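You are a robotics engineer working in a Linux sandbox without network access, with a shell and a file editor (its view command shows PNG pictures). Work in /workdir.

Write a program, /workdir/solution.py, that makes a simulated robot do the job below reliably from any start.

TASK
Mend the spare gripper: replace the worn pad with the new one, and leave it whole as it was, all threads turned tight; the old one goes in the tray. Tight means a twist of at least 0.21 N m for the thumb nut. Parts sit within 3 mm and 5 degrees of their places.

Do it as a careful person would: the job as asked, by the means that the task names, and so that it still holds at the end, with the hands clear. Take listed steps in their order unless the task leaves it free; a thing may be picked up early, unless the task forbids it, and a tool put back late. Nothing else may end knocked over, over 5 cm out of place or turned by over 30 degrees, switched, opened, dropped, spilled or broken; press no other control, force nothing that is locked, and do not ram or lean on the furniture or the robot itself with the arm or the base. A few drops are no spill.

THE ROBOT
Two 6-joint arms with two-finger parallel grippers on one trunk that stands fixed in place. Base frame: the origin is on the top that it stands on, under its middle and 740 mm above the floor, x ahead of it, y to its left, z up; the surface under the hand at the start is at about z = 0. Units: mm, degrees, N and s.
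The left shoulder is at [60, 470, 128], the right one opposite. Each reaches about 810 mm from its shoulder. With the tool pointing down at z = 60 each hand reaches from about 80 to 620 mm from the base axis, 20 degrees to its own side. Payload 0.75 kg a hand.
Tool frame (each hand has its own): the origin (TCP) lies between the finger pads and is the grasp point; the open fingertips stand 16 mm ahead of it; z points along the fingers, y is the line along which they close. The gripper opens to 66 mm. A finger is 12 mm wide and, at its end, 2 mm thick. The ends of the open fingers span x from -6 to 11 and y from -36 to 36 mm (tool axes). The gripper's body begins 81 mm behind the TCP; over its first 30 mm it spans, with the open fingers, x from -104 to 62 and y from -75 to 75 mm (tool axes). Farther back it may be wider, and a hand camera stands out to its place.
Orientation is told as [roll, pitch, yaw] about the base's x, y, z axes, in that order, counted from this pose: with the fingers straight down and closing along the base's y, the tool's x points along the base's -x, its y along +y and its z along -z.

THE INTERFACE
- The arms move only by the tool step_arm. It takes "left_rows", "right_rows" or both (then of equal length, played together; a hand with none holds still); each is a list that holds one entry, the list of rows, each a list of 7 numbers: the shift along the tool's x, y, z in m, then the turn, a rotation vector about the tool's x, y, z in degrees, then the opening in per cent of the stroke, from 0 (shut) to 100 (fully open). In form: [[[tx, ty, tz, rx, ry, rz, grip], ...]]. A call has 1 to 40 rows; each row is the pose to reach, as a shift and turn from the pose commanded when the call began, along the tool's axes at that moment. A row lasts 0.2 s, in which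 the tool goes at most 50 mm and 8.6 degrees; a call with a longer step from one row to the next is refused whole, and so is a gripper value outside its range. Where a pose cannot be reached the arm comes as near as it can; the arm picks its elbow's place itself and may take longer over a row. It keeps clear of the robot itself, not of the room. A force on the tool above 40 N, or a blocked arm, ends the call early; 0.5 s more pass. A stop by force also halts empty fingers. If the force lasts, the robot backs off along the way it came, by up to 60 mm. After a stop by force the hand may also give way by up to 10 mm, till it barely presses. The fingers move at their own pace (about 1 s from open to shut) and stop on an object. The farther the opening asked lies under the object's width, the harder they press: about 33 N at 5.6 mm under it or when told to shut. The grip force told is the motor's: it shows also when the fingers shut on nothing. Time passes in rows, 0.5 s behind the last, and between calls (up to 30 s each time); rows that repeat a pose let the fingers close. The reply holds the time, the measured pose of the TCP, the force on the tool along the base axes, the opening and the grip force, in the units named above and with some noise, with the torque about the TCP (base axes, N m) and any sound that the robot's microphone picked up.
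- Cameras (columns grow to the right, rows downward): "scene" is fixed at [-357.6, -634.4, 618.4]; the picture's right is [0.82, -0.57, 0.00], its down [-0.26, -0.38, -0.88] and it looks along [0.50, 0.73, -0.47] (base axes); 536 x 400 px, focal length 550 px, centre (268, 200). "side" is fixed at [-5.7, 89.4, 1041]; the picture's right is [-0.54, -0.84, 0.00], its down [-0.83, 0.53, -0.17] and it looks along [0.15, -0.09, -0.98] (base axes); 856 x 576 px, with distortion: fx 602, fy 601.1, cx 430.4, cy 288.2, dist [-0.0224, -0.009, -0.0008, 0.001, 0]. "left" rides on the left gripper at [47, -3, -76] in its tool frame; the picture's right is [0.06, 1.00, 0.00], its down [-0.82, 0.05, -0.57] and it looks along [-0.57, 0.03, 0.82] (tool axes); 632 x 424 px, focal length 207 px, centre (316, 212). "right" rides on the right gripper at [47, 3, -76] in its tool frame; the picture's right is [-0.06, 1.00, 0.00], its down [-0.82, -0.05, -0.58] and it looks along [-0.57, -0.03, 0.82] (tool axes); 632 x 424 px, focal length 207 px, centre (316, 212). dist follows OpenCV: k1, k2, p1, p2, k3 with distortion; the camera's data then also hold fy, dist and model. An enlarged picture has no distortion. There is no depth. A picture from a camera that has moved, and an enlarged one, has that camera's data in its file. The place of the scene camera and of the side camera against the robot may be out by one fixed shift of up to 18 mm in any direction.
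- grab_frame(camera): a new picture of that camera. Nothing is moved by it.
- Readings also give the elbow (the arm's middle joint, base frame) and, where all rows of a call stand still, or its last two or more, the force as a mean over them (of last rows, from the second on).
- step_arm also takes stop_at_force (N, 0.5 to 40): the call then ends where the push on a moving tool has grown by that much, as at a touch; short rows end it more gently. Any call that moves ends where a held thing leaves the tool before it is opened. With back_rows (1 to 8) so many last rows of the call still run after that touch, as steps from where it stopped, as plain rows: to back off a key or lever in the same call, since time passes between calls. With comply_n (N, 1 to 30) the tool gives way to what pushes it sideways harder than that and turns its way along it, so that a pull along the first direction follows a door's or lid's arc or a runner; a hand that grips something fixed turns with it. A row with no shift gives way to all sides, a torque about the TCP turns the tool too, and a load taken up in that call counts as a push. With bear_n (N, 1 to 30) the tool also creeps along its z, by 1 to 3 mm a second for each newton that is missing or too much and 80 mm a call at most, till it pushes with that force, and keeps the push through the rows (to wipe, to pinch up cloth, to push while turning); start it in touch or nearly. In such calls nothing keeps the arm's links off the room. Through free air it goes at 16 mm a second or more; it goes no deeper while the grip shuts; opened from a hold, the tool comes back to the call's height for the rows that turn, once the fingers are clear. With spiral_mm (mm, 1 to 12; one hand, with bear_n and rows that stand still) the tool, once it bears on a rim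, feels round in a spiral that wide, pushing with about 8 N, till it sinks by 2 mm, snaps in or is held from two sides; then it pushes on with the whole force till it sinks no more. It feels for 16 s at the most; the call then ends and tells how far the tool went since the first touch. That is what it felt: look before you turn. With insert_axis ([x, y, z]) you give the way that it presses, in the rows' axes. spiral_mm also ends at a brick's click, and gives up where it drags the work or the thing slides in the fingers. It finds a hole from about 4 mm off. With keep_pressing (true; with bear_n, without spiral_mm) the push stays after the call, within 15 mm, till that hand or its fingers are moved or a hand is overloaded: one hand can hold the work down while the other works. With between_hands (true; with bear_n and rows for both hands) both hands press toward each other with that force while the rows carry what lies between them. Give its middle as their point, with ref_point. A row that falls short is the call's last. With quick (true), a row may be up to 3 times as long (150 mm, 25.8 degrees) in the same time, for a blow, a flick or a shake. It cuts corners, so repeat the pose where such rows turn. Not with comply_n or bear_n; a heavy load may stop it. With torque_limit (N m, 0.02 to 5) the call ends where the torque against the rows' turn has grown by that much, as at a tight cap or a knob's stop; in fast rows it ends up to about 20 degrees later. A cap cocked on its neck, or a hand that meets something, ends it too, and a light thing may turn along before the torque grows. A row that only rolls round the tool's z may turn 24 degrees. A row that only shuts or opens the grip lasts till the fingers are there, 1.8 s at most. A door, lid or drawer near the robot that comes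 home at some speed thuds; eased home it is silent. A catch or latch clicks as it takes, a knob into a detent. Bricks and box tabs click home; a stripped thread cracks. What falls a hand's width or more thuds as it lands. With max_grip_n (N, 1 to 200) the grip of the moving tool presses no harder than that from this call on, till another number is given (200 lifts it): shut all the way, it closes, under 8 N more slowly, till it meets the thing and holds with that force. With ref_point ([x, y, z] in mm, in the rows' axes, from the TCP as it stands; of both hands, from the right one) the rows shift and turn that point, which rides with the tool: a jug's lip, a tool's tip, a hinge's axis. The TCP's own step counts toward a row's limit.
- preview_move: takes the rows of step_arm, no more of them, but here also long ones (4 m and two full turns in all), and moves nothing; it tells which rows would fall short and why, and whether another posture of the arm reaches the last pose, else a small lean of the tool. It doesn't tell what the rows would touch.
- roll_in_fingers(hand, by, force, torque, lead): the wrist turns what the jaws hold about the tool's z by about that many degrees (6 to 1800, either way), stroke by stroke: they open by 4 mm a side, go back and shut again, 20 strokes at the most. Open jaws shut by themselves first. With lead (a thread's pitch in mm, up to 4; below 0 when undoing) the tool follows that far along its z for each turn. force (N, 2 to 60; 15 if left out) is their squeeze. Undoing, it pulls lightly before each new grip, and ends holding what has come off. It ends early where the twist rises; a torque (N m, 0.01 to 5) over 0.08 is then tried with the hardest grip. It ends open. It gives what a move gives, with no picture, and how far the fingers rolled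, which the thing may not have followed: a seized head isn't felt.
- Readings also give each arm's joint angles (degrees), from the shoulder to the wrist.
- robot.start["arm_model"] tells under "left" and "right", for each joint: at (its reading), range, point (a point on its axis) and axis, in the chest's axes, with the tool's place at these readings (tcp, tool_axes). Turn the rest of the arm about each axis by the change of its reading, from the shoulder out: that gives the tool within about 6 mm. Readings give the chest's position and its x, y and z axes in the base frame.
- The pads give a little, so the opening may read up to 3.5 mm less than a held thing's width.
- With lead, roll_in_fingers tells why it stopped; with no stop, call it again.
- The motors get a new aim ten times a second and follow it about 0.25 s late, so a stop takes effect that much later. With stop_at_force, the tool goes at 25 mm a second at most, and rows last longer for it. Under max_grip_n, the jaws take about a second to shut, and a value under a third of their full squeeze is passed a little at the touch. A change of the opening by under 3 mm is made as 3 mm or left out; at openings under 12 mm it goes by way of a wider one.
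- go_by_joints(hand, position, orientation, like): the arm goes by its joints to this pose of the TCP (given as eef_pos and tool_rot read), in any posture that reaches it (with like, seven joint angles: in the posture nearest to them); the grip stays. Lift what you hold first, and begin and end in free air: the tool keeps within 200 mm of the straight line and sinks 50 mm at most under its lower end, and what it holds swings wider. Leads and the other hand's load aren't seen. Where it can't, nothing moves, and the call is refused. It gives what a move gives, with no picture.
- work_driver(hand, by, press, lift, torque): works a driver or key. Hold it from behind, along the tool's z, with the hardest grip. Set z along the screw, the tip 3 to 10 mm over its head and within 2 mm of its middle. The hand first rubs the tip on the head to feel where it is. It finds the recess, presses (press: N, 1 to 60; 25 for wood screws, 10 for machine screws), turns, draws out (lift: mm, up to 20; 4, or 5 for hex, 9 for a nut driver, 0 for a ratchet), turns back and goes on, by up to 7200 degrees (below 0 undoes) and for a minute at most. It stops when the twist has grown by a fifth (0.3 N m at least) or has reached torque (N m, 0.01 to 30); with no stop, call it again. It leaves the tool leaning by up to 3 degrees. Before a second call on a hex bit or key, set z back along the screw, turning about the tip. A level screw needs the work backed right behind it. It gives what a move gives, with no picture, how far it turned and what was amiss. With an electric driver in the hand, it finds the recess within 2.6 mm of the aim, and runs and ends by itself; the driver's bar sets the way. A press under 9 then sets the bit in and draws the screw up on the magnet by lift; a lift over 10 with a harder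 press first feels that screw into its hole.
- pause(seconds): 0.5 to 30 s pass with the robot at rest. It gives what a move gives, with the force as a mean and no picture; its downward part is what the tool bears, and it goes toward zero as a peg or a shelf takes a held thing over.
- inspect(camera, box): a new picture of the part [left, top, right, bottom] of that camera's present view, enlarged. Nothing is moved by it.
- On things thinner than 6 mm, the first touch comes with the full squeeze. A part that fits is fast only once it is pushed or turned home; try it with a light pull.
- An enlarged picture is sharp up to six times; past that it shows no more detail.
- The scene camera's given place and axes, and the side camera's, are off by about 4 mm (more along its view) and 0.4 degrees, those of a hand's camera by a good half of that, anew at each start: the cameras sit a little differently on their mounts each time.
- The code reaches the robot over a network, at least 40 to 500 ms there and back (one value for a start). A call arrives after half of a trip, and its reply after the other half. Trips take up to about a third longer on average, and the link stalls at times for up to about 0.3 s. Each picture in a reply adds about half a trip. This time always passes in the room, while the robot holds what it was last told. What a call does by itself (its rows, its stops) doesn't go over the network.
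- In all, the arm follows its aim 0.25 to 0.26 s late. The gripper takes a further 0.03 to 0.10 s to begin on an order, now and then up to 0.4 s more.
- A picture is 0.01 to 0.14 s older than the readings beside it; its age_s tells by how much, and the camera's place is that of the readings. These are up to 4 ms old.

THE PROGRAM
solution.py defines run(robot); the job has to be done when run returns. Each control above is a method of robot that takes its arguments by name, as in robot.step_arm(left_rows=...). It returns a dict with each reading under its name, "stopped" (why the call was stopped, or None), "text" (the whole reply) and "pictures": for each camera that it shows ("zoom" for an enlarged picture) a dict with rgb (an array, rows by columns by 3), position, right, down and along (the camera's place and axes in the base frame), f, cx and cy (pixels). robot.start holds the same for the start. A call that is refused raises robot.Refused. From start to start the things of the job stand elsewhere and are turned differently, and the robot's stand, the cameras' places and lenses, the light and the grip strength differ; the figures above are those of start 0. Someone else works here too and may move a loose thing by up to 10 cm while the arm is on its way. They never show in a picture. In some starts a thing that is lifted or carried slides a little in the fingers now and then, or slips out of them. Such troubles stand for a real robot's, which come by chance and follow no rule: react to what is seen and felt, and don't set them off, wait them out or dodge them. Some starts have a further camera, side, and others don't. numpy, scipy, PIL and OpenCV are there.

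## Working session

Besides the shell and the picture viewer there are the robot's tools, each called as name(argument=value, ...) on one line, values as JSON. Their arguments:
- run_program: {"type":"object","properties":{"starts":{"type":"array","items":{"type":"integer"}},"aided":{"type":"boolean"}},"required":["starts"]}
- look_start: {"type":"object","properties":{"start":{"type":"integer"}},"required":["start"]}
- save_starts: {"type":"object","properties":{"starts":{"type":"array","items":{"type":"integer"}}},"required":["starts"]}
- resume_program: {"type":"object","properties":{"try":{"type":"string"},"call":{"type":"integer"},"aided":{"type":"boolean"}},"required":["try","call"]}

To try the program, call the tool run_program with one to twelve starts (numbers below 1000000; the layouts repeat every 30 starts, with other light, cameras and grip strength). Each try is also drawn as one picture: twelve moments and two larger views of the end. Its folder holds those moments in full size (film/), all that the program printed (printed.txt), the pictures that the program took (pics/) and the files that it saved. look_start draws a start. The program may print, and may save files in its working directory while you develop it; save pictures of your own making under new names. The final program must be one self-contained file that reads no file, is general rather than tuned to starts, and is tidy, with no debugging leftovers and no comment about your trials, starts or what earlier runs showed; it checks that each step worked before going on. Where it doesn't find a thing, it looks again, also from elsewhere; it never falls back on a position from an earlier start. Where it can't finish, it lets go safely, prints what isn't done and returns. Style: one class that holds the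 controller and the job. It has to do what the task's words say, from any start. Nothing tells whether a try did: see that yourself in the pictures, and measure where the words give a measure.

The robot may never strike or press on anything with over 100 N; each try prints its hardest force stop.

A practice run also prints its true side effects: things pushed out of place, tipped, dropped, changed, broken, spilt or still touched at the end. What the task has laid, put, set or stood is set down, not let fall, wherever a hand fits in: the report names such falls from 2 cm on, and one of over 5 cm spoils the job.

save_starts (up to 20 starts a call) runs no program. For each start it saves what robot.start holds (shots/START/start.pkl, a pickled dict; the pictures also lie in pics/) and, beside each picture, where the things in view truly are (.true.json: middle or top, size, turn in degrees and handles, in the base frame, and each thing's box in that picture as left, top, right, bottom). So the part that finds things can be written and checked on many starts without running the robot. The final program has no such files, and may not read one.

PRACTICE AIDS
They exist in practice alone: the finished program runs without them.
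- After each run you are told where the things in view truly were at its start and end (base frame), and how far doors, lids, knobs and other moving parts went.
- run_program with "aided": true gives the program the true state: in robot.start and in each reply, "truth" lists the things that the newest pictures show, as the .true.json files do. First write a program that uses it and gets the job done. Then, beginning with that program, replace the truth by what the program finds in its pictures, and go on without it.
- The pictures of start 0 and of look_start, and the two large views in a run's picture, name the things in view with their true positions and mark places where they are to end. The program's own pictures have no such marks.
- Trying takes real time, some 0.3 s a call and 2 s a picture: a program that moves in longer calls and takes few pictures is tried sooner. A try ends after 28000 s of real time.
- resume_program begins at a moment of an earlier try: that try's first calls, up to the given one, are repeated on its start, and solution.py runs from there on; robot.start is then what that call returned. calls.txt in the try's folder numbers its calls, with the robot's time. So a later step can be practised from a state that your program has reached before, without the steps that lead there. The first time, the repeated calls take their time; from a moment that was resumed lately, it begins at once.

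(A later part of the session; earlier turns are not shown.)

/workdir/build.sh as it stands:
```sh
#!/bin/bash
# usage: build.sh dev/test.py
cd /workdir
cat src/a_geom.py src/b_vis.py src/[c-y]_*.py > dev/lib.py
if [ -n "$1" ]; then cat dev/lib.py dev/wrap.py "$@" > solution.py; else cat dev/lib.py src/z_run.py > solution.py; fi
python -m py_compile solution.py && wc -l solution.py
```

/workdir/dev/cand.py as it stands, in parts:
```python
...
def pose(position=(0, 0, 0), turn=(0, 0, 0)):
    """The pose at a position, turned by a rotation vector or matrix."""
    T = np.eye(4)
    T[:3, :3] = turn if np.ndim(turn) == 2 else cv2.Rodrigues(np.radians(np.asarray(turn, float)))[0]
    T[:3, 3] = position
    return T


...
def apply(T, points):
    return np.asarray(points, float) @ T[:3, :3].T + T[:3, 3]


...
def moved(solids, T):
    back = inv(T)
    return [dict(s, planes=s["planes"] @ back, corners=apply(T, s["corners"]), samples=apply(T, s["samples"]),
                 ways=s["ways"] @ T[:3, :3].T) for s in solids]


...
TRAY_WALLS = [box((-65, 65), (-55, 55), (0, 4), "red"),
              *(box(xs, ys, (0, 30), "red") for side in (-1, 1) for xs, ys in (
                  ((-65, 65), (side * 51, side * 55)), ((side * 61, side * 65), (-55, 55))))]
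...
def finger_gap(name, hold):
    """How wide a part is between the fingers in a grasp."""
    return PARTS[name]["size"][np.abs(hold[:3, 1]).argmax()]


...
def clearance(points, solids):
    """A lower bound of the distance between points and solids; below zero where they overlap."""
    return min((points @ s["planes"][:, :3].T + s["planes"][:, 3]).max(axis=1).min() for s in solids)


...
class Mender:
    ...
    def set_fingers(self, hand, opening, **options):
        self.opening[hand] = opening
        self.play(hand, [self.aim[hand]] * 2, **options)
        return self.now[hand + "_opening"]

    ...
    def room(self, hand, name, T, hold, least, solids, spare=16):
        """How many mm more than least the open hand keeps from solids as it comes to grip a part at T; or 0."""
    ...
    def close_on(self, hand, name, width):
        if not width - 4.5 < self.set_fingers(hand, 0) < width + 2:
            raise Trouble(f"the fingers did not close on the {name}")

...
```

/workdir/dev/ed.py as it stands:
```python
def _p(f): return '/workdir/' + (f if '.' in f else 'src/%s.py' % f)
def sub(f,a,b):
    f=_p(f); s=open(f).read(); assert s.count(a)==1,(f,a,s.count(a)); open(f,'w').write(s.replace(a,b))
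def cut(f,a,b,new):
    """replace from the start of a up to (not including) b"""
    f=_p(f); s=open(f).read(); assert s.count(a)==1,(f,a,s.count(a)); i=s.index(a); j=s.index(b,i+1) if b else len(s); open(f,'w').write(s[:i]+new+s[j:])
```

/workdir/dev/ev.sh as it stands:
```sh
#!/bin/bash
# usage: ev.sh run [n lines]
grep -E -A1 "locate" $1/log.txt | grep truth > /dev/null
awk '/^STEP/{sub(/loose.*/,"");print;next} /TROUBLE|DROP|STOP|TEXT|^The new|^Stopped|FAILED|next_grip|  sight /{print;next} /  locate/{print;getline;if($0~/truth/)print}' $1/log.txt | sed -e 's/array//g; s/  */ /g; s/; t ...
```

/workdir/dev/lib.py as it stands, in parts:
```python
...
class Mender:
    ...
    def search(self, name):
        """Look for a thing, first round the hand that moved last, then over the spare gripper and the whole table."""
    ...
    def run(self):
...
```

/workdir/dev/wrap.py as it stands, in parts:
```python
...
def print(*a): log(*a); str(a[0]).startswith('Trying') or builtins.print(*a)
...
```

```bash
cd /workdir; cat src/e_plan.py; python dev/rc.py runs/066_start299 201-203 | cut -c1-200; python dev/rc.py runs/066_start299 230-238 | cut -c1-200
```

```text
    # ------------------------------------------------------------ planning

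    def shoulder(self, hand):
        return apply(self.chest, self.model[hand]["point"][1])

    def nearest(self, place):
        return min(HANDS, key=lambda hand: np.linalg.norm(place - self.shoulder(hand)))

    def outward(self, hand, T):
        """The level direction from the shoulder to a pose."""
        way = (T[:3, 3] - self.shoulder(hand)) * (1, 1, 0)
        return way / np.linalg.norm(way)

    def posture(self, hand, goal):
        """The true joint angles for a pose, if it leaves some joint range to spare and the arm before the trunk."""
        wrist = goal @ pose((0, 0, -200))
        if clearance(np.linspace(self.shoulder(hand), wrist[:3, 3], 30) * (1, 1, 0) + (0, 0, 300), [BEHIND_MAST]) < 55:
            return None
        way = self.outward(hand, wrist)
        angles = np.array([np.degrees(np.arctan2(way[1], way[0])) * self.model[hand]["axis"][0][2], 10, 90, 0, 80, 0])
        T, J = self.forward(hand, angles)
        angles[5] = (yaw_of(goal) - yaw_of(T)) * np.sign(J[5, 5])
        angles = self.solve(hand, goal, angles)
        if angles is None:
            return None
        angles[5] = (angles[5] + 180) % 360 - 180
        return angles if angles[2] > 20 and angles[4] > 15 and self.in_range(hand, angles, 4.0) else None

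    def reaches(self, hand, goal):
        return self.posture(hand, goal) is not None

    def swing(self, hand, angles, goal, pace):
        """True joint angles to a pose with every joint turning evenly, at most pace mm apart; or None."""
        end = self.posture(hand, goal)
        if end is None:
            return None
        speeds = np.array([self.forward(hand, q)[1] @ (end - angles) for q in np.linspace(angles, end, 9)])
        count = int(1.5 * (np.linalg.norm(speeds.reshape(-1, 2, 3), axis=2) / (pace, 7.5)).max()) + 1
        return angles + np.outer(eased(count), end - angles)

    def aloft(self, hand, T, height):
        """The pose straight above T at a height, leaning outward as far as the arm's reach asks; or None."""
        T = at_height(T, max(height, T[2, 3]))
        axis = np.cross(self.outward(hand, T), (0, 0, 1))
        poses = (twist(np.r_[0, 0, 0, axis * lean], apply(T, TIP)) @ T for lean in range(0, 41, 5))
        return next((T for T in poses if self.reaches(hand, T)), None)

    def bulk(self, hand):
        """Points on the hand and on what it holds, in the tool frame."""
        points = hand_points(max(self.now[hand + "_opening"], self.opening[hand]))
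        if hand in self.held:
            name, in_hand = self.held[hand]
            points = np.vstack([points, *(s["samples"][::8] for s in moved(PARTS[name]["shape"], in_hand))])
        return points

    def over(self, hand, place, yaw, height):
        """The pose that looks down on a place from a height, if the hand has room there; or None."""
        T = self.aloft(hand, downward(place * (1, 1, 0), yaw), height)
        return T if T is not None and clearance(apply(T, self.bulk(hand)), self.obstacles()) > 20 else None

    def viewpoints(self, hand, place):
        """Tool poses that give the hand's camera a clear sight of a place, best first."""
        found, around, shifts = [], place + 22 * np.vstack([np.eye(3)[:2], -np.eye(3)[:2]]), range(-120, 121, 30)
        for turn, x, y in itertools.product((0, 180, 90, -90), shifts, shifts):
            T = self.over(hand, place + (x, y, 0), yaw_of(self.tool(hand)) + turn, max(place[2] + 95, 160))
            if T is not None:
                view = dict(self.lens[hand], pose=T @ self.mount[hand])
                pixels, depths = project(view, around), apply(inv(view["pose"]), around)[:, 2]
                inside = (pixels > 25).all() and (pixels < np.subtract(view["rgb"].shape[1::-1], 25)).all()
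                hidden = cast(view, pixels, moved(finger_shape(STROKE), T) + self.obstacles())[0] < depths - 25
                if inside and hidden.sum() < 3:
                    away = np.linalg.norm((view["pose"][:3, 3] - place)[:2])
                    found.append((-abs(away - 55) - 40 * hidden.sum() - 30 * (turn != 0), T))
        return [T for _, T in ranked(found)]

    def routes(self, hand, here, goal):
        """Ever longer ways between two poses, each as the kind of path and the end pose of its legs."""
        yield [(self.path, goal)]
        first, last, aside = here[1, 3], goal[1, 3], 0.75 * OUTLOOKS[hand][0][1, 3]
        # A detour passes well in front of the trunk, at some y and with the tool turned as at one of the ends.
        short = [], [((first + last) / 2, goal)], [(first, goal), (last, goal)]
        long = [(first, here), (last, goal)], [(aside, here)], [(aside, here), (aside, goal)]
        for detours, rise, height in itertools.product((short, long), (1, 0), (130, 190, 230, 290, 340)):
            for detour, across in itertools.product(detours, (self.path, self.swing)):
                in_front = [(across, pose((210, y, height), T[:3, :3])) for y, T in detour]
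                stops = [(self.path, here)] * rise + in_front + [(across, goal)]
                yield [(way, self.aloft(hand, T, height)) for way, T in stops] + [(self.path, goal)]

    def route(self, hand, goal):
        """Send the other hand out of the way, and plan a path to a pose that keeps clear of everything known."""
        other = HANDS[hand == "left"]
        if goal is not OUTLOOKS[hand][0] and np.linalg.norm(gap(OUTLOOKS[other][0], self.tool(other))[:3]) > 60:
            self.go_home(other)
        angles, here = self.angles(hand) + self.zero[hand], self.tool(hand)
        points, solids = self.bulk(hand), [LOW_THINGS] + (ROBOT if self.rig is None else self.obstacles())
        margins = [min(15, *(clearance(apply(T, points), [s]) - 3 for T in (here, goal))) for s in solids]
        for route in self.routes(hand, here, goal):
            path = [angles]
            for way, stop in route:
                leg = None if stop is None else way(hand, path[-1], stop, 25 if hand in self.held else 40)
                if leg is None:
                    break
                swept = np.vstack([apply(self.forward(hand, q)[0], points) for q in (*leg, *(leg[1:] + leg[:-1]) / 2)])
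                if any(clearance(swept, [s]) < margin for s, margin in zip(solids, margins)):
                    break
                path += list(leg[1:]) if np.abs(leg[-1] - leg[0]).max() > 0.05 else []
            else:
        return None

    def travel(self, hand, goal):
        path = self.route(hand, goal)
        if path is None:
            raise Trouble(f"the {hand} hand has no clear way to {goal[:3, 3].round()}")
        if len(path) > 1:
            self.run_free(hand, path)

    def room(self, hand, name, T, hold, least, solids, spare=16):
        """How many mm more than least the open hand keeps from solids as it comes to grip a part at T; or 0."""
        goal, opening = T @ hold, finger_gap(name, hold) + spare
        if np.linalg.norm(goal[:3, 3] - self.shoulder(hand)) > 780 or not clears_table(goal, opening):
            return 0
        if self.in_vain(hand, goal):
            return 0
        points = hand_points(opening)
        room = clearance(apply(goal, np.vstack([points, points - (0, 0, STANDOFF)])), solids) - least
        return room if room > 0 and all(self.reaches(hand, raised(goal, z)) for z in (0, 40)) else 0

    @contextmanager
    def attempt(self, hand, goal):
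        """Remember a tool pose if the enclosed moves to it fail, so that another one is chosen next time."""
        try:
            yield
        except Trouble:
            self.vain.append((hand, goal))
            raise

    def in_vain(self, hand, goal):
        return any(hand == other and np.linalg.norm(gap(goal, T)) < 20 for other, T in self.vain)

    def widest(self, name, goal, *openings):
        """The first of some openings that leaves the hand at a pose clear of all but a part; else the last."""
        solids = self.obstacles(name)
        return next((wide for wide in openings if clearance(apply(goal, hand_points(wide)), solids) > 2), openings[-1])

    def holds(self, name, T):
        """The grasps of a part at T that have the fingers level with each other, as (awkwardness, grasp)."""
        spin = np.degrees(np.arctan2(T[2, 1], T[2, 0])) if name == "nut" and abs(T[2, 2]) < 0.98 else 0
        ground = TABLE + [s for s in moved(BODY, self.rig) if s["corners"][:, 2].max() < middle_of(name, T)[2] - 4]
        found = []
        for yaw, tilt in itertools.product(PARTS[name]["yaws"], range(-180, 180, 15)):
            hold = grasp(name, yaw + spin, tilt)
            goal, lean = T @ hold, 180 - tilt_of(T @ hold)
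            if abs(goal[2, 1]) < 0.3 and lean < 53:
                points = hand_points(finger_gap(name, hold) + 16)
                lowest = clearance(apply(goal, points[points[:, 2] > 0]), ground)
                hold = inv(T) @ raised(goal, np.clip(3 - lowest, 0, 4))
                if clearance(apply(hold, points), PARTS[name]["shape"]) > 1.5:
                    found.append((0.2 * lean + 0.2 * (40 - finger_gap(name, hold)) + 0.5 * (yaw != 90), hold))
        return sorted(found, key=lambda entry: entry[0])

    def grips(self, name, T, least, spare=16):
        """The ways to pick up a part at T, best first, as (hand, grasp)."""
        found, solids = [], self.obstacles(name)
        for hand, (awkward, hold) in itertools.product(HANDS, self.holds(name, T)):
            room = self.room(hand, name, T, hold, least, solids, spare)
            if room:
                away, awkward = self.off_stand(hand, T @ hold), awkward + self.stretch(hand, name, hold) / 2
                found.append((min(room, 10) - awkward + 3 * (away < 25) - away / 500, hand, hold))
        return [(hand, hold) for _, hand, hold in ranked(found)]

    def stretch(self, hand, name, hold):
        """By how many degrees the elbow is too straight for fine work when a grasp has a part above its seat."""
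        angles = self.posture(hand, raised(self.rig @ pose(PARTS[name]["seat"]) @ hold, 30))
        return 0 if angles is None or name == "worn pad" else max(42 - angles[2], 0)

    def off_stand(self, hand, goal):
        """How far, in mm and degrees together, the hand is from where it looks before it goes to a pose."""
        return np.linalg.norm(gap(goal @ pose((0, 0, -STANDOFF)), self.tool(hand)))

    def suits(self, hand, name, hold):
        """Whether a part can be put where it belongs with this hand and grasp."""
        if name == "worn pad":
            return "tray" not in self.loose or self.tray_place(hand, hold) is not None
        if name == "nut":
            off_axis = np.hypot(*apply(inv(hold), PARTS[name]["grip"])[:2])
            return hand == self.main and tilt_of(hold) > 175 and off_axis < 2.8
        seat = self.rig @ pose(PARTS[name]["seat"])
        return self.room(hand, name, seat, hold, 0.5, self.obstacles(name)) > 0

    def tray_place(self, hand, hold):
        """The worn pad's pose in the middle of the tray, with the fingers opening along its length; or None."""
        tray, solids = self.loose["tray"], self.obstacles("worn pad")
        steady = [rest for rest in PAD["rests"] if rest != (90, 0, 0)]      # on its tenon alone it may tip over
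        for rest in sorted(steady, key=lambda rest: (pose(turn=rest) @ hold)[2, 2]):
            for yaw in (90, -90, 0, 180):
                yaw += yaw_of(tray) - yaw_of(pose(turn=rest) @ hold)
                T = resting("worn pad", rest, tray[:3, 3] + (0, 0, 4), yaw)
                if self.room(hand, "worn pad", T, hold, 4, solids):
                    return T
        return None

    def spots(self, name, radius):
        """Places on the table that were seen to be bare all round."""
        disc = cv2.getStructuringElement(cv2.MORPH_ELLIPSE, (2 * (radius // 10) + 1,) * 2)
        bare = cv2.erode(self.free.reshape(GROUND_SHAPE).astype(np.uint8), disc, borderValue=0).ravel() > 0
        solids = self.obstacles(name)
        return [p for p in GROUND[bare & (GROUND[:, 0] % 20 == 0) & (GROUND[:, 1] % 20 == 0)]
                if clearance(p[None] + (0, 0, 5), solids) > radius]

    def stances(self, name, hold):
        """The ways in which a grasp can set a part on the table, as (cost, rest it comes to, turn when let go)."""
        found, spins = [], np.array([90, -90]) - yaw_of(hold) if name == "nut" else [0]
        for rest, off, spin in itertools.product(PARTS[name]["rests"], (0, 10, -10, 20, -20), spins):
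            rest = pose(turn=rest) @ level((0, 0, 0), spin)
            turn = rest @ pose(turn=off * hold[:3, 1])
            goal = resting(name, turn[:3, :3], (0, 0, 2)) @ hold
            if abs(goal[2, 1]) < 0.2 and clears_table(goal, finger_gap(name, hold) + 16):
                found.append((overturn(name, rest) + abs(off), rest[:3, :3], turn[:3, :3]))
        return sorted(found, key=lambda stance: stance[0])

    def worker(self, name):
        """The hand that is nearest to where a part belongs."""
        return self.nearest(self.loose["tray"][:3, 3]) if name == "worn pad" and "tray" in self.loose else self.main

    def onward(self, name, rest):
        """A few grasps that can take a part from a rest to its place, or at least to a more upright rest."""
        holds = (hold for _, hold in self.holds(name, resting(name, rest)) if self.suits(self.worker(name), name, hold)
                 or any(cost < overturn(name, rest) - 15 for cost, *_ in self.stances(name, hold)))
        return list(itertools.islice(holds, 6))

    def placing(self, hand, name, hold, rest, turn):
        """Where a grasp can set a part down in a stance so that the work can go on from there; or None."""
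        solids, wish, wanted = self.obstacles(name), apply(self.rig, (-110, -90, 0)), self.onward(name, rest)
        for radius, least in ((50, 25), (40, 12), (30, 5)):
            spots = [p for p in self.spots(name, radius) if np.linalg.norm(p - self.shoulder(hand)) < 660]
            for spot in sorted(spots, key=lambda p: np.linalg.norm(p - wish))[:60]:
                for yaw in np.array([90, 0, -90, 180, 45, -45, 135, -135]) - yaw_of(turn @ hold[:3, :3]):
                    T, later = resting(name, turn, spot, yaw), resting(name, rest, spot, yaw)
                    if self.room(hand, name, raised(T, 2), hold, least, solids) and (not wanted or any(
                            self.room(self.worker(name), name, later, other, least, solids) for other in wanted)):
                        return T
        return None

    def off_walls(self, points):
        """How far points lie inside the tray's walls."""
        return ((61, 51) - np.abs(apply(inv(self.loose["tray"]), points)[:, :2])).min()

    def slides(self, name, T):
        """The ways to slide a part into the open, best first, as (how, where the shut fingertips go, their shift).

        They push it from behind or, less surely, press on its top and drag it.
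        """
        solids, shape, top = self.obstacles(name), moved(PARTS[name]["shape"], T), apply(T, PARTS[name]["grip"])
        roof = shape[0]["planes"][shape[0]["planes"][:, 2] > 0.01]
        top[2], upward = min(zip(-(roof[:, :2] @ top[:2] + roof[:, 3]) / roof[:, 2], roof[:, 2]))
        points, found = points_on(shape), []
        least, doubt = min(clearance(points, solids), 4) - 2, 10 + 100 * (upward < 0.95) + 30 * len(self.vain)
        low, high = points[:, 2].min() + 4, points[:, 2].max()
        boxed = self.in_tray(middle_of(name, T))
        for way, length in itertools.product(circle(24), (20, 35) if boxed else (35, 70)):
            swept = np.vstack([points + t * length * way for t in (0.15, 0.4, 0.7, 1)])
            gain = self.off_walls(points + length * way) + 2 if boxed else clearance(top[None] + length * way, solids)
            if gain > 0 and top[0] + length * way[0] > 0 and clearance(swept, solids) > least:
                gain += 200 * (name == "keeper" and abs(way @ T[:3, 2]) > 0.85)     # tips from its edge onto its face
                if not (boxed and "pad" in name):       # its rubber would take the tray along
                    found.append((gain - doubt, "drag", top, length * way))
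                for z in {low, max(high - 12, low)}:
                    run_up, back = 7 + 0.35 * (high - z), ((top - points[points[:, 2] > z + 5]) @ way).max()
                    behind = np.r_[(top - (back + run_up) * way)[:2], z]
                    found.append((gain - (z - low) / 4, "push", behind, (length + run_up) * way))
        return [slide for _, *slide in ranked(found)]

    def sliding(self, name, T):
        """The best way to slide a part, as (how, hand, its pose on the part, the part's new pose); or None."""
        solids, points, middle = self.obstacles(name), hand_points(0), pose(middle_of(name, T))
        turns = ranked((-abs(lean) - self.off_stand(hand, middle @ turn) / 10, hand, turn) for hand in HANDS
                       for lean in (0, 15, -15, 30, -30, 45) for yaw in range(0, 360, 30)
                       for turn in [level((0, 0, 0), yaw) @ pose(turn=(0, 180 + lean, 0)) @ pose(-TIP)])
        for (how, tips, shift), (_, hand, turn) in itertools.product(self.slides(name, T), turns):
            goal = pose(tips) @ turn
            stops = (goal, pose(shift / 2) @ goal, pose(shift) @ goal, goal @ pose((0, 0, -STANDOFF)))
            if (all(clears_table(raised(at, 2), 0) and clearance(apply(at, points), solids) > 4 for at in stops)
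                    and (how == "drag" or clearance(apply(inv(T) @ goal, points), PARTS[name]["shape"]) > 2)
                    and all(self.reaches(hand, at) for at in stops) and not self.in_vain(hand, goal)):
                return how, hand, inv(T) @ goal, pose(shift) @ T
        return None

    def next_move(self, name):
        """How to go on with a loose part: "grip", "push" or "drag", the hand, its pose on the part, and where to.

        A part that is gripped has no such place if the grasp suits the place where it belongs.
        """
        T = self.loose[name]
        for least, spare in ((4, 16), (1.5, 8), (-3, 8)):
            slide = self.sliding(name, T) if least < 0 else None
            if slide is not None:
                return slide
            grips = self.grips(name, T, least, spare)
            for hand, hold in grips:
                if self.suits(hand, name, hold):
                    return "grip", hand, hold, None
            options = [(*stance, hand, hold) for hand, hold in grips for stance in self.stances(name, hold)]
            for _, rest, turn, hand, hold in sorted(options, key=lambda option: option[0])[:12]:
                place = self.placing(hand, name, hold, rest, turn)
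                if place is not None:
                    return "grip", hand, hold, place
        del self.loose[name]
        self.vain = []
        raise Trouble(f"the {name} lies where neither hand can take it")
201 step_arm right {} (4, array([ 0.1, -1.9, -1.9,  0.2, -0.2,  0.2, 84.8])) [189.5, -209.1, 27.7] [-0.3, -3.0, -173.7] [0.8, 0.7, 0.0] 55.9 None 
202 step_arm right {} (2, array([0., 0., 0., 0., 0., 0., 0.])) [190.0, -209.9, 27.9] [-0.1, -2.9, -173.6] [0.1, -0.9, -0.3] 39.1 None 
203 step_arm right {'stop_at_force': 25} (12, array([ -0.6,  -1.4, -43.6,   0.4,   0.6,  -0. ,   0. ])) [189.8, -211.3, 67.4] [0.1, -2.9, -173.9] [0.6, -0.3, -2.4] 39.1 None 
230 step_arm right {} (4, array([-0.3,  0.8, -0.2, -0.2,  0. ,  0.4, 84.8])) [199.6, -215.8, 27.1] [-0.3, -2.9, 178.7] [0.8, 0.7, 0.0] 55.9 None 
231 step_arm right {} (4, array([ 0. ,  1.1, -0.1, -0.4, -0.1, -0.1, 84.8])) [197.8, -218.6, 27.2] [0.6, -3.4, 178.7] [-0.1, 0.1, 0.6] 55.9 None 
232 step_arm right {} (4, array([ 1.2, -1.6, -0. ,  0.4,  0.3, -0. , 84.8])) [198.8, -218.4, 27.2] [0.5, -3.1, 178.9] [0.1, -0.1, 0.4] 55.9 None 
233 step_arm right {} (2, array([0., 0., 0., 0., 0., 0., 0.])) [199.3, -218.2, 27.3] [0.5, -2.9, 178.9] [0.3, -0.6, -0.1] 39.1 None 
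234 step_arm right {'stop_at_force': 25} (12, array([ -2. ,  -0.6, -43.7,   0.4,   0.2,   0.1,   0. ])) [198.4, -218.6, 66.5] [0.3, -2.9, 178.6] [0.3, 0.5, -0.9] 39.1 None 
235 inspect right {'camera': 'right', 'box': [158, 42, 470, 251]} None None None None None None 
236 step_arm right {} (19, array([   6.1,    8.8, -123.2,    1.1,    0.3,   88.4,    0. ])) [209.1, -225.9, 188.1] [2.4, -0.1, 91.2] [0.3, -0.9, -1.8] 39.1 None 
237 grab_frame right {'camera': 'right'} None None None None None None 
238 inspect right {'camera': 'right', 'box': [194, 34, 433, 194]} None None None None None None 
```

```bash
cd /workdir; dev/ev.sh runs/066_start290 40 | cut -c1-220 | head -40; cat dev/ks3.py; grep -n "def hand_points" -A28 src/*.py | cut -d- -f3- | head -60; grep -n "def finger_gap" -A8 src/*.py | cut -d- -f3-
```

```text
STEP ['worn pad', 'keeper', 'nut'] held {} 
STEP ['worn pad', 'keeper', 'nut'] held {} 
STEP ['worn pad', 'keeper'] held {'right': 'nut'} 
TROUBLE 76 the nut has slipped out of the fingers
 TEXT 77 heard: thud, thud
STEP ['worn pad', 'keeper'] held {} 
TROUBLE 127 the nut was not found
STEP ['worn pad', 'keeper'] held {} 
STEP ['worn pad', 'keeper'] held {} 
TROUBLE 178 the nut was not found
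STEP ['worn pad', 'keeper'] held {} 
STEP ['worn pad', 'keeper'] held {} 
TROUBLE 229 the nut was not found
STEP ['worn pad', 'keeper'] held {} 
STEP ['worn pad', 'keeper'] held {} 
TROUBLE 280 the nut was not found
STEP ['worn pad', 'keeper'] held {} 
STEP ['worn pad', 'keeper'] held {} 
TROUBLE 331 the nut was not found
STEP ['worn pad', 'keeper'] held {} 
STEP ['worn pad', 'keeper'] held {} 
TROUBLE 382 the nut was not found
STEP ['worn pad', 'keeper'] held {} 
STEP ['worn pad', 'keeper'] held {} 
FAILED too long
Stopped: too long
"""planner test: the worn pad has fallen into the tray"""
import os
os.environ.setdefault('SOL','/workdir/dev/cand.py')
import ks
from ks import *
ks.Sim.sink=lambda self,*a: None
def make3(seed):
    rng=np.random.default_rng(seed); d=pickle.load(open(FILES[seed%len(FILES)],'rb'))
    if d['free'] is None or 'tray' not in d['loose']: return None
    r=Stub(); r.start=dict(d['now'],pictures=d['lens'])
    m=Sim.__new__(Sim); m.zero={h:np.zeros(6) for h in HANDS}; m.q={h:np.zeros(6) for h in HANDS}; Mender.__init__(m,r)
    for k in ('rig','main','free','leaflet','zero','mount'): setattr(m,k,d[k])
    m.q={h:m.posture(h,OUTLOOKS[h][0])-m.zero[h] for h in HANDS}; m.aim=dict(m.q); m.log=[]
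    tray=at_height(d['loose']['tray'],0); m.loose={'tray':tray}; m.on_rig=['new pad','keeper','nut']; m.torque=1
    for _ in range(500):
        rest=[(0,0,0),(0,0,0),(-90,0,0),(-90,0,0),(115,0,0),(0,90,0),(0,-90,0)][rng.integers(7)]
        p=np.r_[rng.uniform(-45,45),rng.uniform(-35,35),4]; T=resting('worn pad',rest,p,rng.uniform(0,360))
        if clearance(points_on(moved(PARTS['worn pad']['shape'],T)),TRAY_WALLS[1:])>0.3: break
    m.loose['worn pad']=tray@T; m.true=dict(m.loose); m.name='x'; m.case=f'at {p} rest {rest} yaw {yaw_of(T):.0f}'
    return m
ks.make=make3
if __name__=='__main__':
    from multiprocessing import Pool
    n=bad=0
    with Pool(2) as P:
        for seed,ok,case,log,t in P.imap_unordered(ks.one,range(*map(int,sys.argv[1].split('-')))):
            if ok is None: continue
            n+=1; bad+=not ok
            print('OK ' if ok else 'BAD',seed,case,'%.0fs'%t,'|','; '.join(log).replace(' worn pad','')[:200],flush=True)
    print('TOTAL',n,'bad',bad)
src/a_geom.py:267:def hand_points(opening):
    """Points on the side of the gripper that faces the work, in the tool frame."""
    def grid(xs, ys, z):
        return [(x, y, z) for x in np.linspace(*xs, 9) for y in np.linspace(*ys, 7)]
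    finger = [(x, side * (opening / 2 + y), z) for side in (-1, 1) for z, xs, ys in (
        (16, (-2, 8.5), (0, 2)), (8, (-5, 10), (1, 6)), (0, (-8, 12), (2, 9)), (-16, (-15, 17), (4, 16)),
        (-32, (-22, 21), (6, 23)), (-50, (-30, 28), (8, 32))) for x in xs for y in ys]
    return np.array(finger + grid((-45, 40), (-76, 76), -78) + grid((-105, -45), (-36, 36), -80)
                    + grid((40, 68), (-24, 24), -66), float)


def clears_table(goal, opening):
    """Whether the hand points down at a pose, and keeps off the table."""
    points = hand_points(opening)
    return goal[2, 2] < -0.6 and (apply(goal, points)[:, 2] > np.where(points[:, 2] < -20, 12, 1.5)).all()


def clearance(points, solids):
    """A lower bound of the distance between points and solids; below zero where they overlap."""
    return min((points @ s["planes"][:, :3].T + s["planes"][:, 3]).max(axis=1).min() for s in solids)

src/a_geom.py:246:def finger_gap(name, hold):
    """How wide a part is between the fingers in a grasp."""
    return PARTS[name]["size"][np.abs(hold[:3, 1]).argmax()]


def finger_shape(opening):
    """What the fingers hide from their camera, in the tool frame."""
    blade = [(10, -0.5, 17), (-3, -0.5, 17), (10, 2.8, 17), (-3, 2.8, 17), (21, 3.5, -25), (21, 22, -25),
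             (-33, 7, -54), (-33, 35, -54), (20, 7, -54), (20, 35, -54)]
```

View /workdir/runs/066_start299/pics/263_zoom.png

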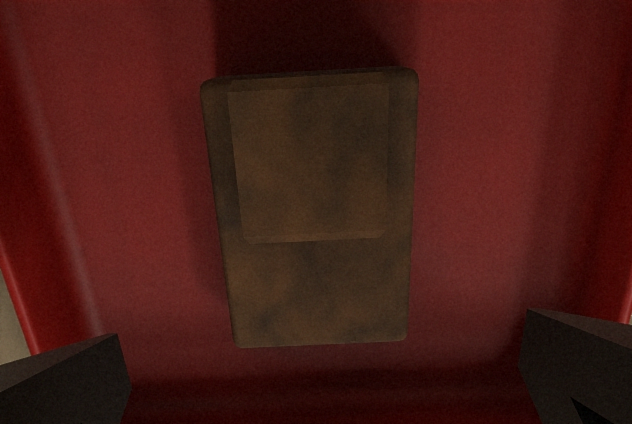

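```bash
cd /workdir; grep -n "TRAY_WALLS" -A3 src/a_geom.py | head -20; grep -n "def obstacles" -A16 src/*.py | cut -d- -f3-; cat dev/rc.py | head -30; python - <<'E'
import glob,re,collections,json
# openings after a pure close
import subprocess
H=collections.Counter()
for d in sorted(glob.glob('runs/06[0-5]_start*')):
    try: out=subprocess.run(['python','dev/rc.py',d,'0-900'],capture_output=True,text=True).stdout
    except Exception as e: continue
    for l in out.splitlines():
        if 'array([0., 0., 0., 0., 0., 0., 0.])' in l:
            m=re.search(r'\] ([\d.]+) (None|stop)',l)
            if m: H[round(float(m.group(1))*2)/2]+=1
print(sorted(H.items()))
E
```

```text
177:TRAY_WALLS = [box((-65, 65), (-55, 55), (0, 4), "red"),
178-              *(box(xs, ys, (0, 30), "red") for side in (-1, 1) for xs, ys in (
179-                  ((-65, 65), (side * 51, side * 55)), ((side * 61, side * 65), (-55, 55))))]
180-SPAN = 196
src/d_see.py:265:    def obstacles(self, *but):
        """All that stands on the table, except the named parts."""
        on_rig = [name for name in self.on_rig if name not in but]
        return ROBOT + self.leaflet + moved(rig_shape(on_rig), self.rig) + self.loose_shapes(*but)
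import sys, pickle, numpy as np
np.set_printoptions(precision=1, suppress=True, linewidth=170)
rec = pickle.load(open(sys.argv[1] + '/rec.pkl', 'rb'))
for a in sys.argv[2:]:
    lo, hi = (a.split('-') * 2)[:2]
    for k in range(int(lo), int(hi) + 1):
        c, arg, r = rec[k - 1]
        h = 'left' if 'left_rows' in arg else 'right'
        rows = arg.get(h + '_rows')
        t = r['text'].split('chest axes')[-1].split('\n', 1)[1:]
        print(k, c, h, {x: y for x, y in arg.items() if 'rows' not in x}, None if rows is None else (len(rows[0]), np.array(rows[0][-1]) * [1000, 1000, 1000, 1, 1, 1, 1]), r.get(h + '_eef_pos'), r.get(h + '_tool_rot'), r.get(h + '_wrist_force'), r.get(h + '_opening'), r['stopped'], t[0].strip()[:200] if t else '')
[(0.0, 39), (19.0, 7), (28.0, 22), (28.5, 43), (29.0, 34), (35.0, 5), (35.5, 7), (39.0, 68)]
```

```bash
cd /workdir/dev; PYTHONPATH=. python - <<'E'
from ed import *
sub('e_plan', '''            room = self.room(hand, name, T, hold, least, solids, spare)
            if room:
''', '''            room = self.room(hand, name, T, hold, least, solids, spare)
            if room and not self.astride(T @ hold, finger_gap(name, hold) + spare):
''')
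sub('e_plan', '''    def stretch(self, hand, name, hold):''', '''    def astride(self, goal, opening):
        """Whether a wall of the tray stands between the fingertips at a pose."""
        between = apply(goal, np.linspace((3, 1 - opening / 2, 15), (3, opening / 2 - 1, 15), 40))
        return "tray" in self.loose and clearance(between, moved(TRAY_WALLS[1:], self.loose["tray"])) < 0

    def stretch(self, hand, name, hold):''')
sub('f_job', 'self.set_fingers(hand, 0) < width + 2:', 'self.set_fingers(hand, 0) < width + 1:')
E
cd ..; ./build.sh; cp solution.py dev/cand.py; cd dev; time timeout 200 python ks3.py 0-30 2>&1 | cut -c1-230; cat tray.py
```

```text
1896 solution.py
OK  1 at [-17.  -5.   4.] rest (-90, 0, 0) yaw -62 1s | grip right tilt 0; set [ 288. -288.   16.]
OK  0 at [-18.  -5.   4.] rest (0, 90, 0) yaw 10 1s | grip right tilt 0; set [ 268. -233.   24.]
OK  3 at [-37.  -5.   4.] rest (0, 0, 0) yaw 172 1s | grip right tilt 0; set [ 235. -308.   29.]
OK  2 at [-18.  22.   4.] rest (0, 90, 0) yaw 33 2s | push; grip right tilt 0; set [ 160. -179.   24.]
OK  4 at [10. -9.  4.] rest (0, -90, 0) yaw -71 1s | grip right tilt 0; set [ 167. -271.   24.]
OK  5 at [28.  1.  4.] rest (115, 0, 0) yaw -77 1s | grip right tilt 5; set [ 229. -341.   23.]
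OK  7 at [36. 19.  4.] rest (0, -90, 0) yaw 81 1s | grip right tilt 0; set [ 239. -307.   24.]
OK  6 at [-14.  -9.   4.] rest (-90, 0, 0) yaw 135 1s | grip right tilt 0; set [  69. -245.   16.]
OK  9 at [-19.   7.   4.] rest (-90, 0, 0) yaw -80 1s | grip right tilt 0; set [ 225. -312.   16.]
OK  8 at [33. -8.  4.] rest (-90, 0, 0) yaw 158 2s | push; grip right tilt 0; set [  69. -266.   16.]
OK  10 at [-15.   5.   4.] rest (0, 90, 0) yaw -89 1s | grip right tilt 15; set [ 126. -179.   24.]
OK  11 at [-0.  7.  4.] rest (0, 0, 0) yaw 10 2s | grip right tilt 0; set [ 329. -237.   29.]
OK  12 at [-14. -19.   4.] rest (0, 0, 0) yaw -119 2s | grip right tilt 0; set [ 289. -204.   29.]
OK  13 at [32. 22.  4.] rest (0, -90, 0) yaw 94 1s | grip right tilt 0; set [ 235. -206.   24.]
OK  15 at [ 28. -11.   4.] rest (0, -90, 0) yaw 16 1s | grip right tilt 15; set [ 153. -194.   24.]
OK  14 at [-13.  14.   4.] rest (0, 0, 0) yaw -50 2s | grip right tilt 0; set [ 138. -198.   29.]
OK  16 at [-41.  21.   4.] rest (0, 0, 0) yaw 67 1s | grip right tilt 0; set [ 274. -286.   29.]
OK  18 at [ 20. -15.   4.] rest (0, -90, 0) yaw 30 1s | grip right tilt 0; set [ 277. -214.   24.]
OK  17 at [-31.   4.   4.] rest (0, 90, 0) yaw 133 3s | push; grip right tilt 0; set [ 170. -221.   24.]
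OK  19 at [-17.  15.   4.] rest (-90, 0, 0) yaw -79 3s | push; grip right tilt 0; set [ 223. -244.   16.]
OK  20 at [ -3. -26.   4.] rest (0, -90, 0) yaw -172 1s | grip right tilt 0; set [ 333. -218.   24.]
OK  22 at [27. -6.  4.] rest (-90, 0, 0) yaw 37 1s | grip right tilt 0; set [ 228. -276.   16.]
OK  23 at [ 13. -26.   4.] rest (0, 0, 0) yaw 41 2s | grip right tilt 0; set [ 252. -239.   29.]
OK  21 at [10. 15.  4.] rest (-90, 0, 0) yaw 32 3s | grip right tilt 15; set [ 140. -160.   12.]; grip right tilt 0; set [ 263. -218.   16.]
OK  24 at [-9.  5.  4.] rest (-90, 0, 0) yaw -178 1s | grip right tilt 0; set [ 161. -240.   16.]
OK  26 at [-22.   4.   4.] rest (-90, 0, 0) yaw -55 1s | grip right tilt 0; set [ 258. -252.   16.]
OK  27 at [-17. -27.   4.] rest (0, 0, 0) yaw 116 2s | grip right tilt 0; set [ 150. -209.   29.]
OK  28 at [ 3. 20.  4.] rest (0, 0, 0) yaw 119 1s | grip right tilt 0; set [ 238. -356.   29.]
OK  29 at [1. 1. 4.] rest (0, -90, 0) yaw 95 1s | grip right tilt 0; set [ 224. -214.   24.]
OK  25 at [ 38. -10.   4.] rest (0, 90, 0) yaw -77 8s | push; push; grip right tilt 0; set [ 190. -257.   24.]
TOTAL 30 bad 0
class Done(Exception): pass
class TrayTest(Dev):
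    cycles, armed = 0, True
    def fetch(self, name):
        if name == 'new pad':
            if 'worn pad' in self.laid:
                log('CYCLE done', self.cycles, 't', self.now['time'], 'calls', self.ncall)
                if self.cycles >= NCYC: raise Done
                self.armed = True
            name = 'worn pad'
        return super().fetch(name)
    def discard(self, hand):
        if not self.armed: return super().discard(hand)
        self.armed = False; self.cycles += 1
        self.sight_tray(hand)
        T = self.tray_place(hand, inv(self.held[hand][1]))
        if T is None: self.armed = True; self.cycles -= 1; return self.park(hand)
        off = self.loose['tray'][:3, :3] @ np.r_[self.rng.uniform(-35, 35), self.rng.uniform(-25, 25), 0]
        self.hover(hand, pose(off) @ T @ pose(turn=self.rng.normal(0, 6, 3)), self.rng.uniform(55, 100))
        self.held.pop(hand); self.set_fingers(hand, self.now[hand + '_opening'] + 10); self.set_fingers(hand, 0)
        log('DROP worn pad', self.tool(hand)[:3, 3]); raise Trouble('the worn pad has slipped (let fall)')
NCYC = 3
def run(robot):
    m = TrayTest(robot); m.rng = np.random.default_rng(int(abs(np.sum(m.now['left_eef_pos'])) * 10) + 5)
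    try: m.run()
    except TooLong: print('Stopped: too long')
    except Done: print('cycles done', m.cycles)
    finally: m.save()
MAXCALLS = 430
real	0m27.173s
user	0m48.368s
sys	0m0.635s
```

```bash
cd /workdir; ./build.sh dev/tray.py
```

```text
2062 solution.py
```

run_program(starts=[299,293,284,278], aided=true)

```text
start 299: the program ran to its end; ended at 769 s after 337 calls; force stops 0; side effects: none; picture: runs/067_start299/film.png
truly, at the start (base frame, mm): finger pad middle [270.0, 124.0, 88.0], turned 90.0 degrees; pad keeper middle [270.0, 162.0, 93.0], turned 90.0 degrees; new pad middle [55.0, 100.0, 26.0], turned -78.0 degrees; pad keeper middle [270.0, -22.0, 93.0], turned -90.0 degrees; thumb nut middle [270.0, 168.0, 107.0], turned -90.0 degrees; thumb nut middle [270.0, -28.0, 107.0], turned -90.0 degrees; worn pad middle [270.0, 16.0, 88.0], turned -90.0 degrees; scrap tray top [213.0, -215.0, 4.0], turned -91.0 degrees; leaflet middle [551.0, 10.0, 133.0], turned -93.0 degrees; tray middle [213.0, -215.0, 15.0], turned -91.0 degrees
truly, at the end (base frame, mm): finger pad middle [270.0, 124.0, 88.0], turned 90.0 degrees; pad keeper middle [270.0, 162.0, 93.0], turned 90.0 degrees; new pad middle [55.0, 100.0, 26.0], turned -78.0 degrees; pad keeper middle [94.0, -120.0, 5.0], turned 179.0 degrees; thumb nut middle [270.0, 168.0, 107.0], turned -90.0 degrees; thumb nut middle [153.0, -79.0, 9.0], turned 105.0 degrees; worn pad middle [204.0, -225.0, 21.0], turned -3.0 degrees; scrap tray top [205.0, -224.0, 4.0], turned -91.0 degrees; tray middle [205.0, -224.0, 15.0], turned -91.0 degrees; leaflet middle [551.0, 10.0, 133.0], turned -93.0 degrees
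cycles done 3

start 293: the program ran to its end; ended at 533 s after 277 calls; force stops 0; side effects: none; picture: runs/067_start293/film.png
truly, at the start (base frame, mm): finger pad middle [220.0, 74.0, 88.0], turned 90.0 degrees; pad keeper middle [220.0, 112.0, 93.0], turned 90.0 degrees; new pad middle [254.0, 256.0, 26.0], turned 156.0 degrees; pad keeper middle [220.0, -72.0, 93.0], turned -90.0 degrees; thumb nut middle [220.0, 118.0, 107.0], turned -90.0 degrees; thumb nut middle [220.0, -78.0, 107.0], turned -90.0 degrees; worn pad middle [220.0, -34.0, 88.0], turned -90.0 degrees; scrap tray top [256.0, -242.0, 4.0], turned -112.0 degrees; leaflet middle [493.0, -7.0, 133.0], turned -105.0 degrees; tray middle [256.0, -242.0, 15.0], turned -112.0 degrees
truly, at the end (base frame, mm): finger pad middle [220.0, 74.0, 88.0], turned 90.0 degrees; pad keeper middle [220.0, 112.0, 93.0], turned 90.0 degrees; new pad middle [254.0, 256.0, 26.0], turned 156.0 degrees; pad keeper middle [141.0, -222.0, 5.0], turned 136.0 degrees; thumb nut middle [220.0, 118.0, 107.0], turned -90.0 degrees; thumb nut middle [102.0, -163.0, 9.0], turned 104.0 degrees; worn pad middle [251.0, -246.0, 24.0], turned -111.0 degrees; scrap tray top [253.0, -242.0, 4.0], turned -112.0 degrees; tray middle [253.0, -242.0, 15.0], turned -112.0 degrees; leaflet middle [493.0, -7.0, 133.0], turned -105.0 degrees
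cycles done 3

start 284: the program ran to its end; ended at 767 s after 304 calls; force stops 0; side effects: none; picture: runs/067_start284/film.png
truly, at the start (base frame, mm): finger pad middle [220.0, 124.0, 88.0], turned 90.0 degrees; pad keeper middle [220.0, 162.0, 93.0], turned 90.0 degrees; new pad middle [260.0, 379.0, 26.0], turned 164.0 degrees; pad keeper middle [220.0, -22.0, 93.0], turned -90.0 degrees; thumb nut middle [220.0, 168.0, 107.0], turned -90.0 degrees; thumb nut middle [220.0, -28.0, 107.0], turned -90.0 degrees; worn pad middle [220.0, 16.0, 88.0], turned -90.0 degrees; scrap tray top [139.0, -194.0, 4.0], turned -65.0 degrees; work gloves middle [552.0, 509.0, 13.0], turned -102.0 degrees; leaflet middle [464.0, 77.0, 133.0], turned -82.0 degrees; tray middle [139.0, -194.0, 15.0], turned -65.0 degrees
truly, at the end (base frame, mm): finger pad middle [220.0, 124.0, 88.0], turned 90.0 degrees; pad keeper middle [220.0, 162.0, 93.0], turned 90.0 degrees; new pad middle [260.0, 379.0, 26.0], turned 164.0 degrees; pad keeper middle [262.0, -260.0, 5.0], turned 135.0 degrees; thumb nut middle [220.0, 168.0, 107.0], turned -90.0 degrees; thumb nut middle [263.0, -159.0, 9.0], turned -76.0 degrees; worn pad middle [142.0, -196.0, 21.0], turned -153.0 degrees; scrap tray top [140.0, -195.0, 4.0], turned -65.0 degrees; tray middle [140.0, -195.0, 15.0], turned -65.0 degrees; leaflet middle [464.0, 77.0, 133.0], turned -82.0 degrees
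cycles done 3

start 278: the program ran to its end; ended at 749 s after 307 calls; force stops 0; side effects: grip pad worn was dropped, not set down; picture: runs/067_start278/film.png
truly, at the start (base frame, mm): finger pad middle [170.0, 74.0, 88.0], turned 90.0 degrees; pad keeper middle [170.0, 112.0, 93.0], turned 90.0 degrees; new pad middle [16.0, 321.0, 26.0], turned 97.0 degrees; pad keeper middle [170.0, -72.0, 93.0], turned -90.0 degrees; thumb nut middle [170.0, 118.0, 107.0], turned -90.0 degrees; thumb nut middle [170.0, -78.0, 107.0], turned -90.0 degrees; worn pad middle [170.0, -34.0, 88.0], turned -90.0 degrees; scrap tray top [56.0, -265.0, 4.0], turned -102.0 degrees; leaflet middle [451.0, -54.0, 133.0], turned -93.0 degrees; work gloves middle [502.0, 459.0, 13.0], turned -102.0 degrees; tray middle [56.0, -265.0, 15.0], turned -102.0 degrees
truly, at the end (base frame, mm): finger pad middle [170.0, 74.0, 88.0], turned 90.0 degrees; pad keeper middle [170.0, 112.0, 93.0], turned 90.0 degrees; new pad middle [16.0, 321.0, 26.0], turned 97.0 degrees; pad keeper middle [196.0, -295.0, 5.0], turned -90.0 degrees; thumb nut middle [170.0, 118.0, 107.0], turned -90.0 degrees; thumb nut middle [194.0, -215.0, 9.0], turned -78.0 degrees; worn pad middle [26.0, -300.0, 21.0], turned -58.0 degrees; scrap tray top [56.0, -265.0, 4.0], turned -102.0 degrees; tray middle [56.0, -265.0, 15.0], turned -102.0 degrees; leaflet middle [451.0, -54.0, 133.0], turned -93.0 degrees
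Stopped, because the worn pad lies where neither hand can take it. Not done: the worn pad is not set down in the tray; the new pad is not on the jaw; the keeper is not on the jaw; the nut is not on the jaw; the nut has not been tightened.
```

```bash
cd /workdir; ./build.sh; cp solution.py dev/final_v6.py; rm -rf dev/src_v8; cp -r src dev/src_v8; python -m pyflakes solution.py 2>/dev/null; python -c "import ast;ast.parse(open('solution.py').read())"; awk 'length>120' solution.py | wc -l; grep -n "open(\|pickle\|truth\|log(" solution.py; md5sum solution.py
```

```text
1896 solution.py
0
293:PAINT_TONES = np.log(np.array(list(PAINTS.values())) + 10.0) @ SHADE
333:    tone = np.log(cv2.GaussianBlur(view["rgb"], (0, 0), 0.8) + 10)
389:    tone = np.log(view["rgb"][rows, columns] + 10)
427:    rise = 2 * gaussian_filter1d((np.log(profile) * weights[:, None]).sum(axis=2), 2.0, axis=1, order=1)
525:    tone = map_coordinates(cv2.GaussianBlur(np.log(view["rgb"].mean(axis=2) + 10), (0, 0), 1.2), pixels, order=1)
61bdb81fd7dde498e2bb3d63ce95c976  solution.py
```

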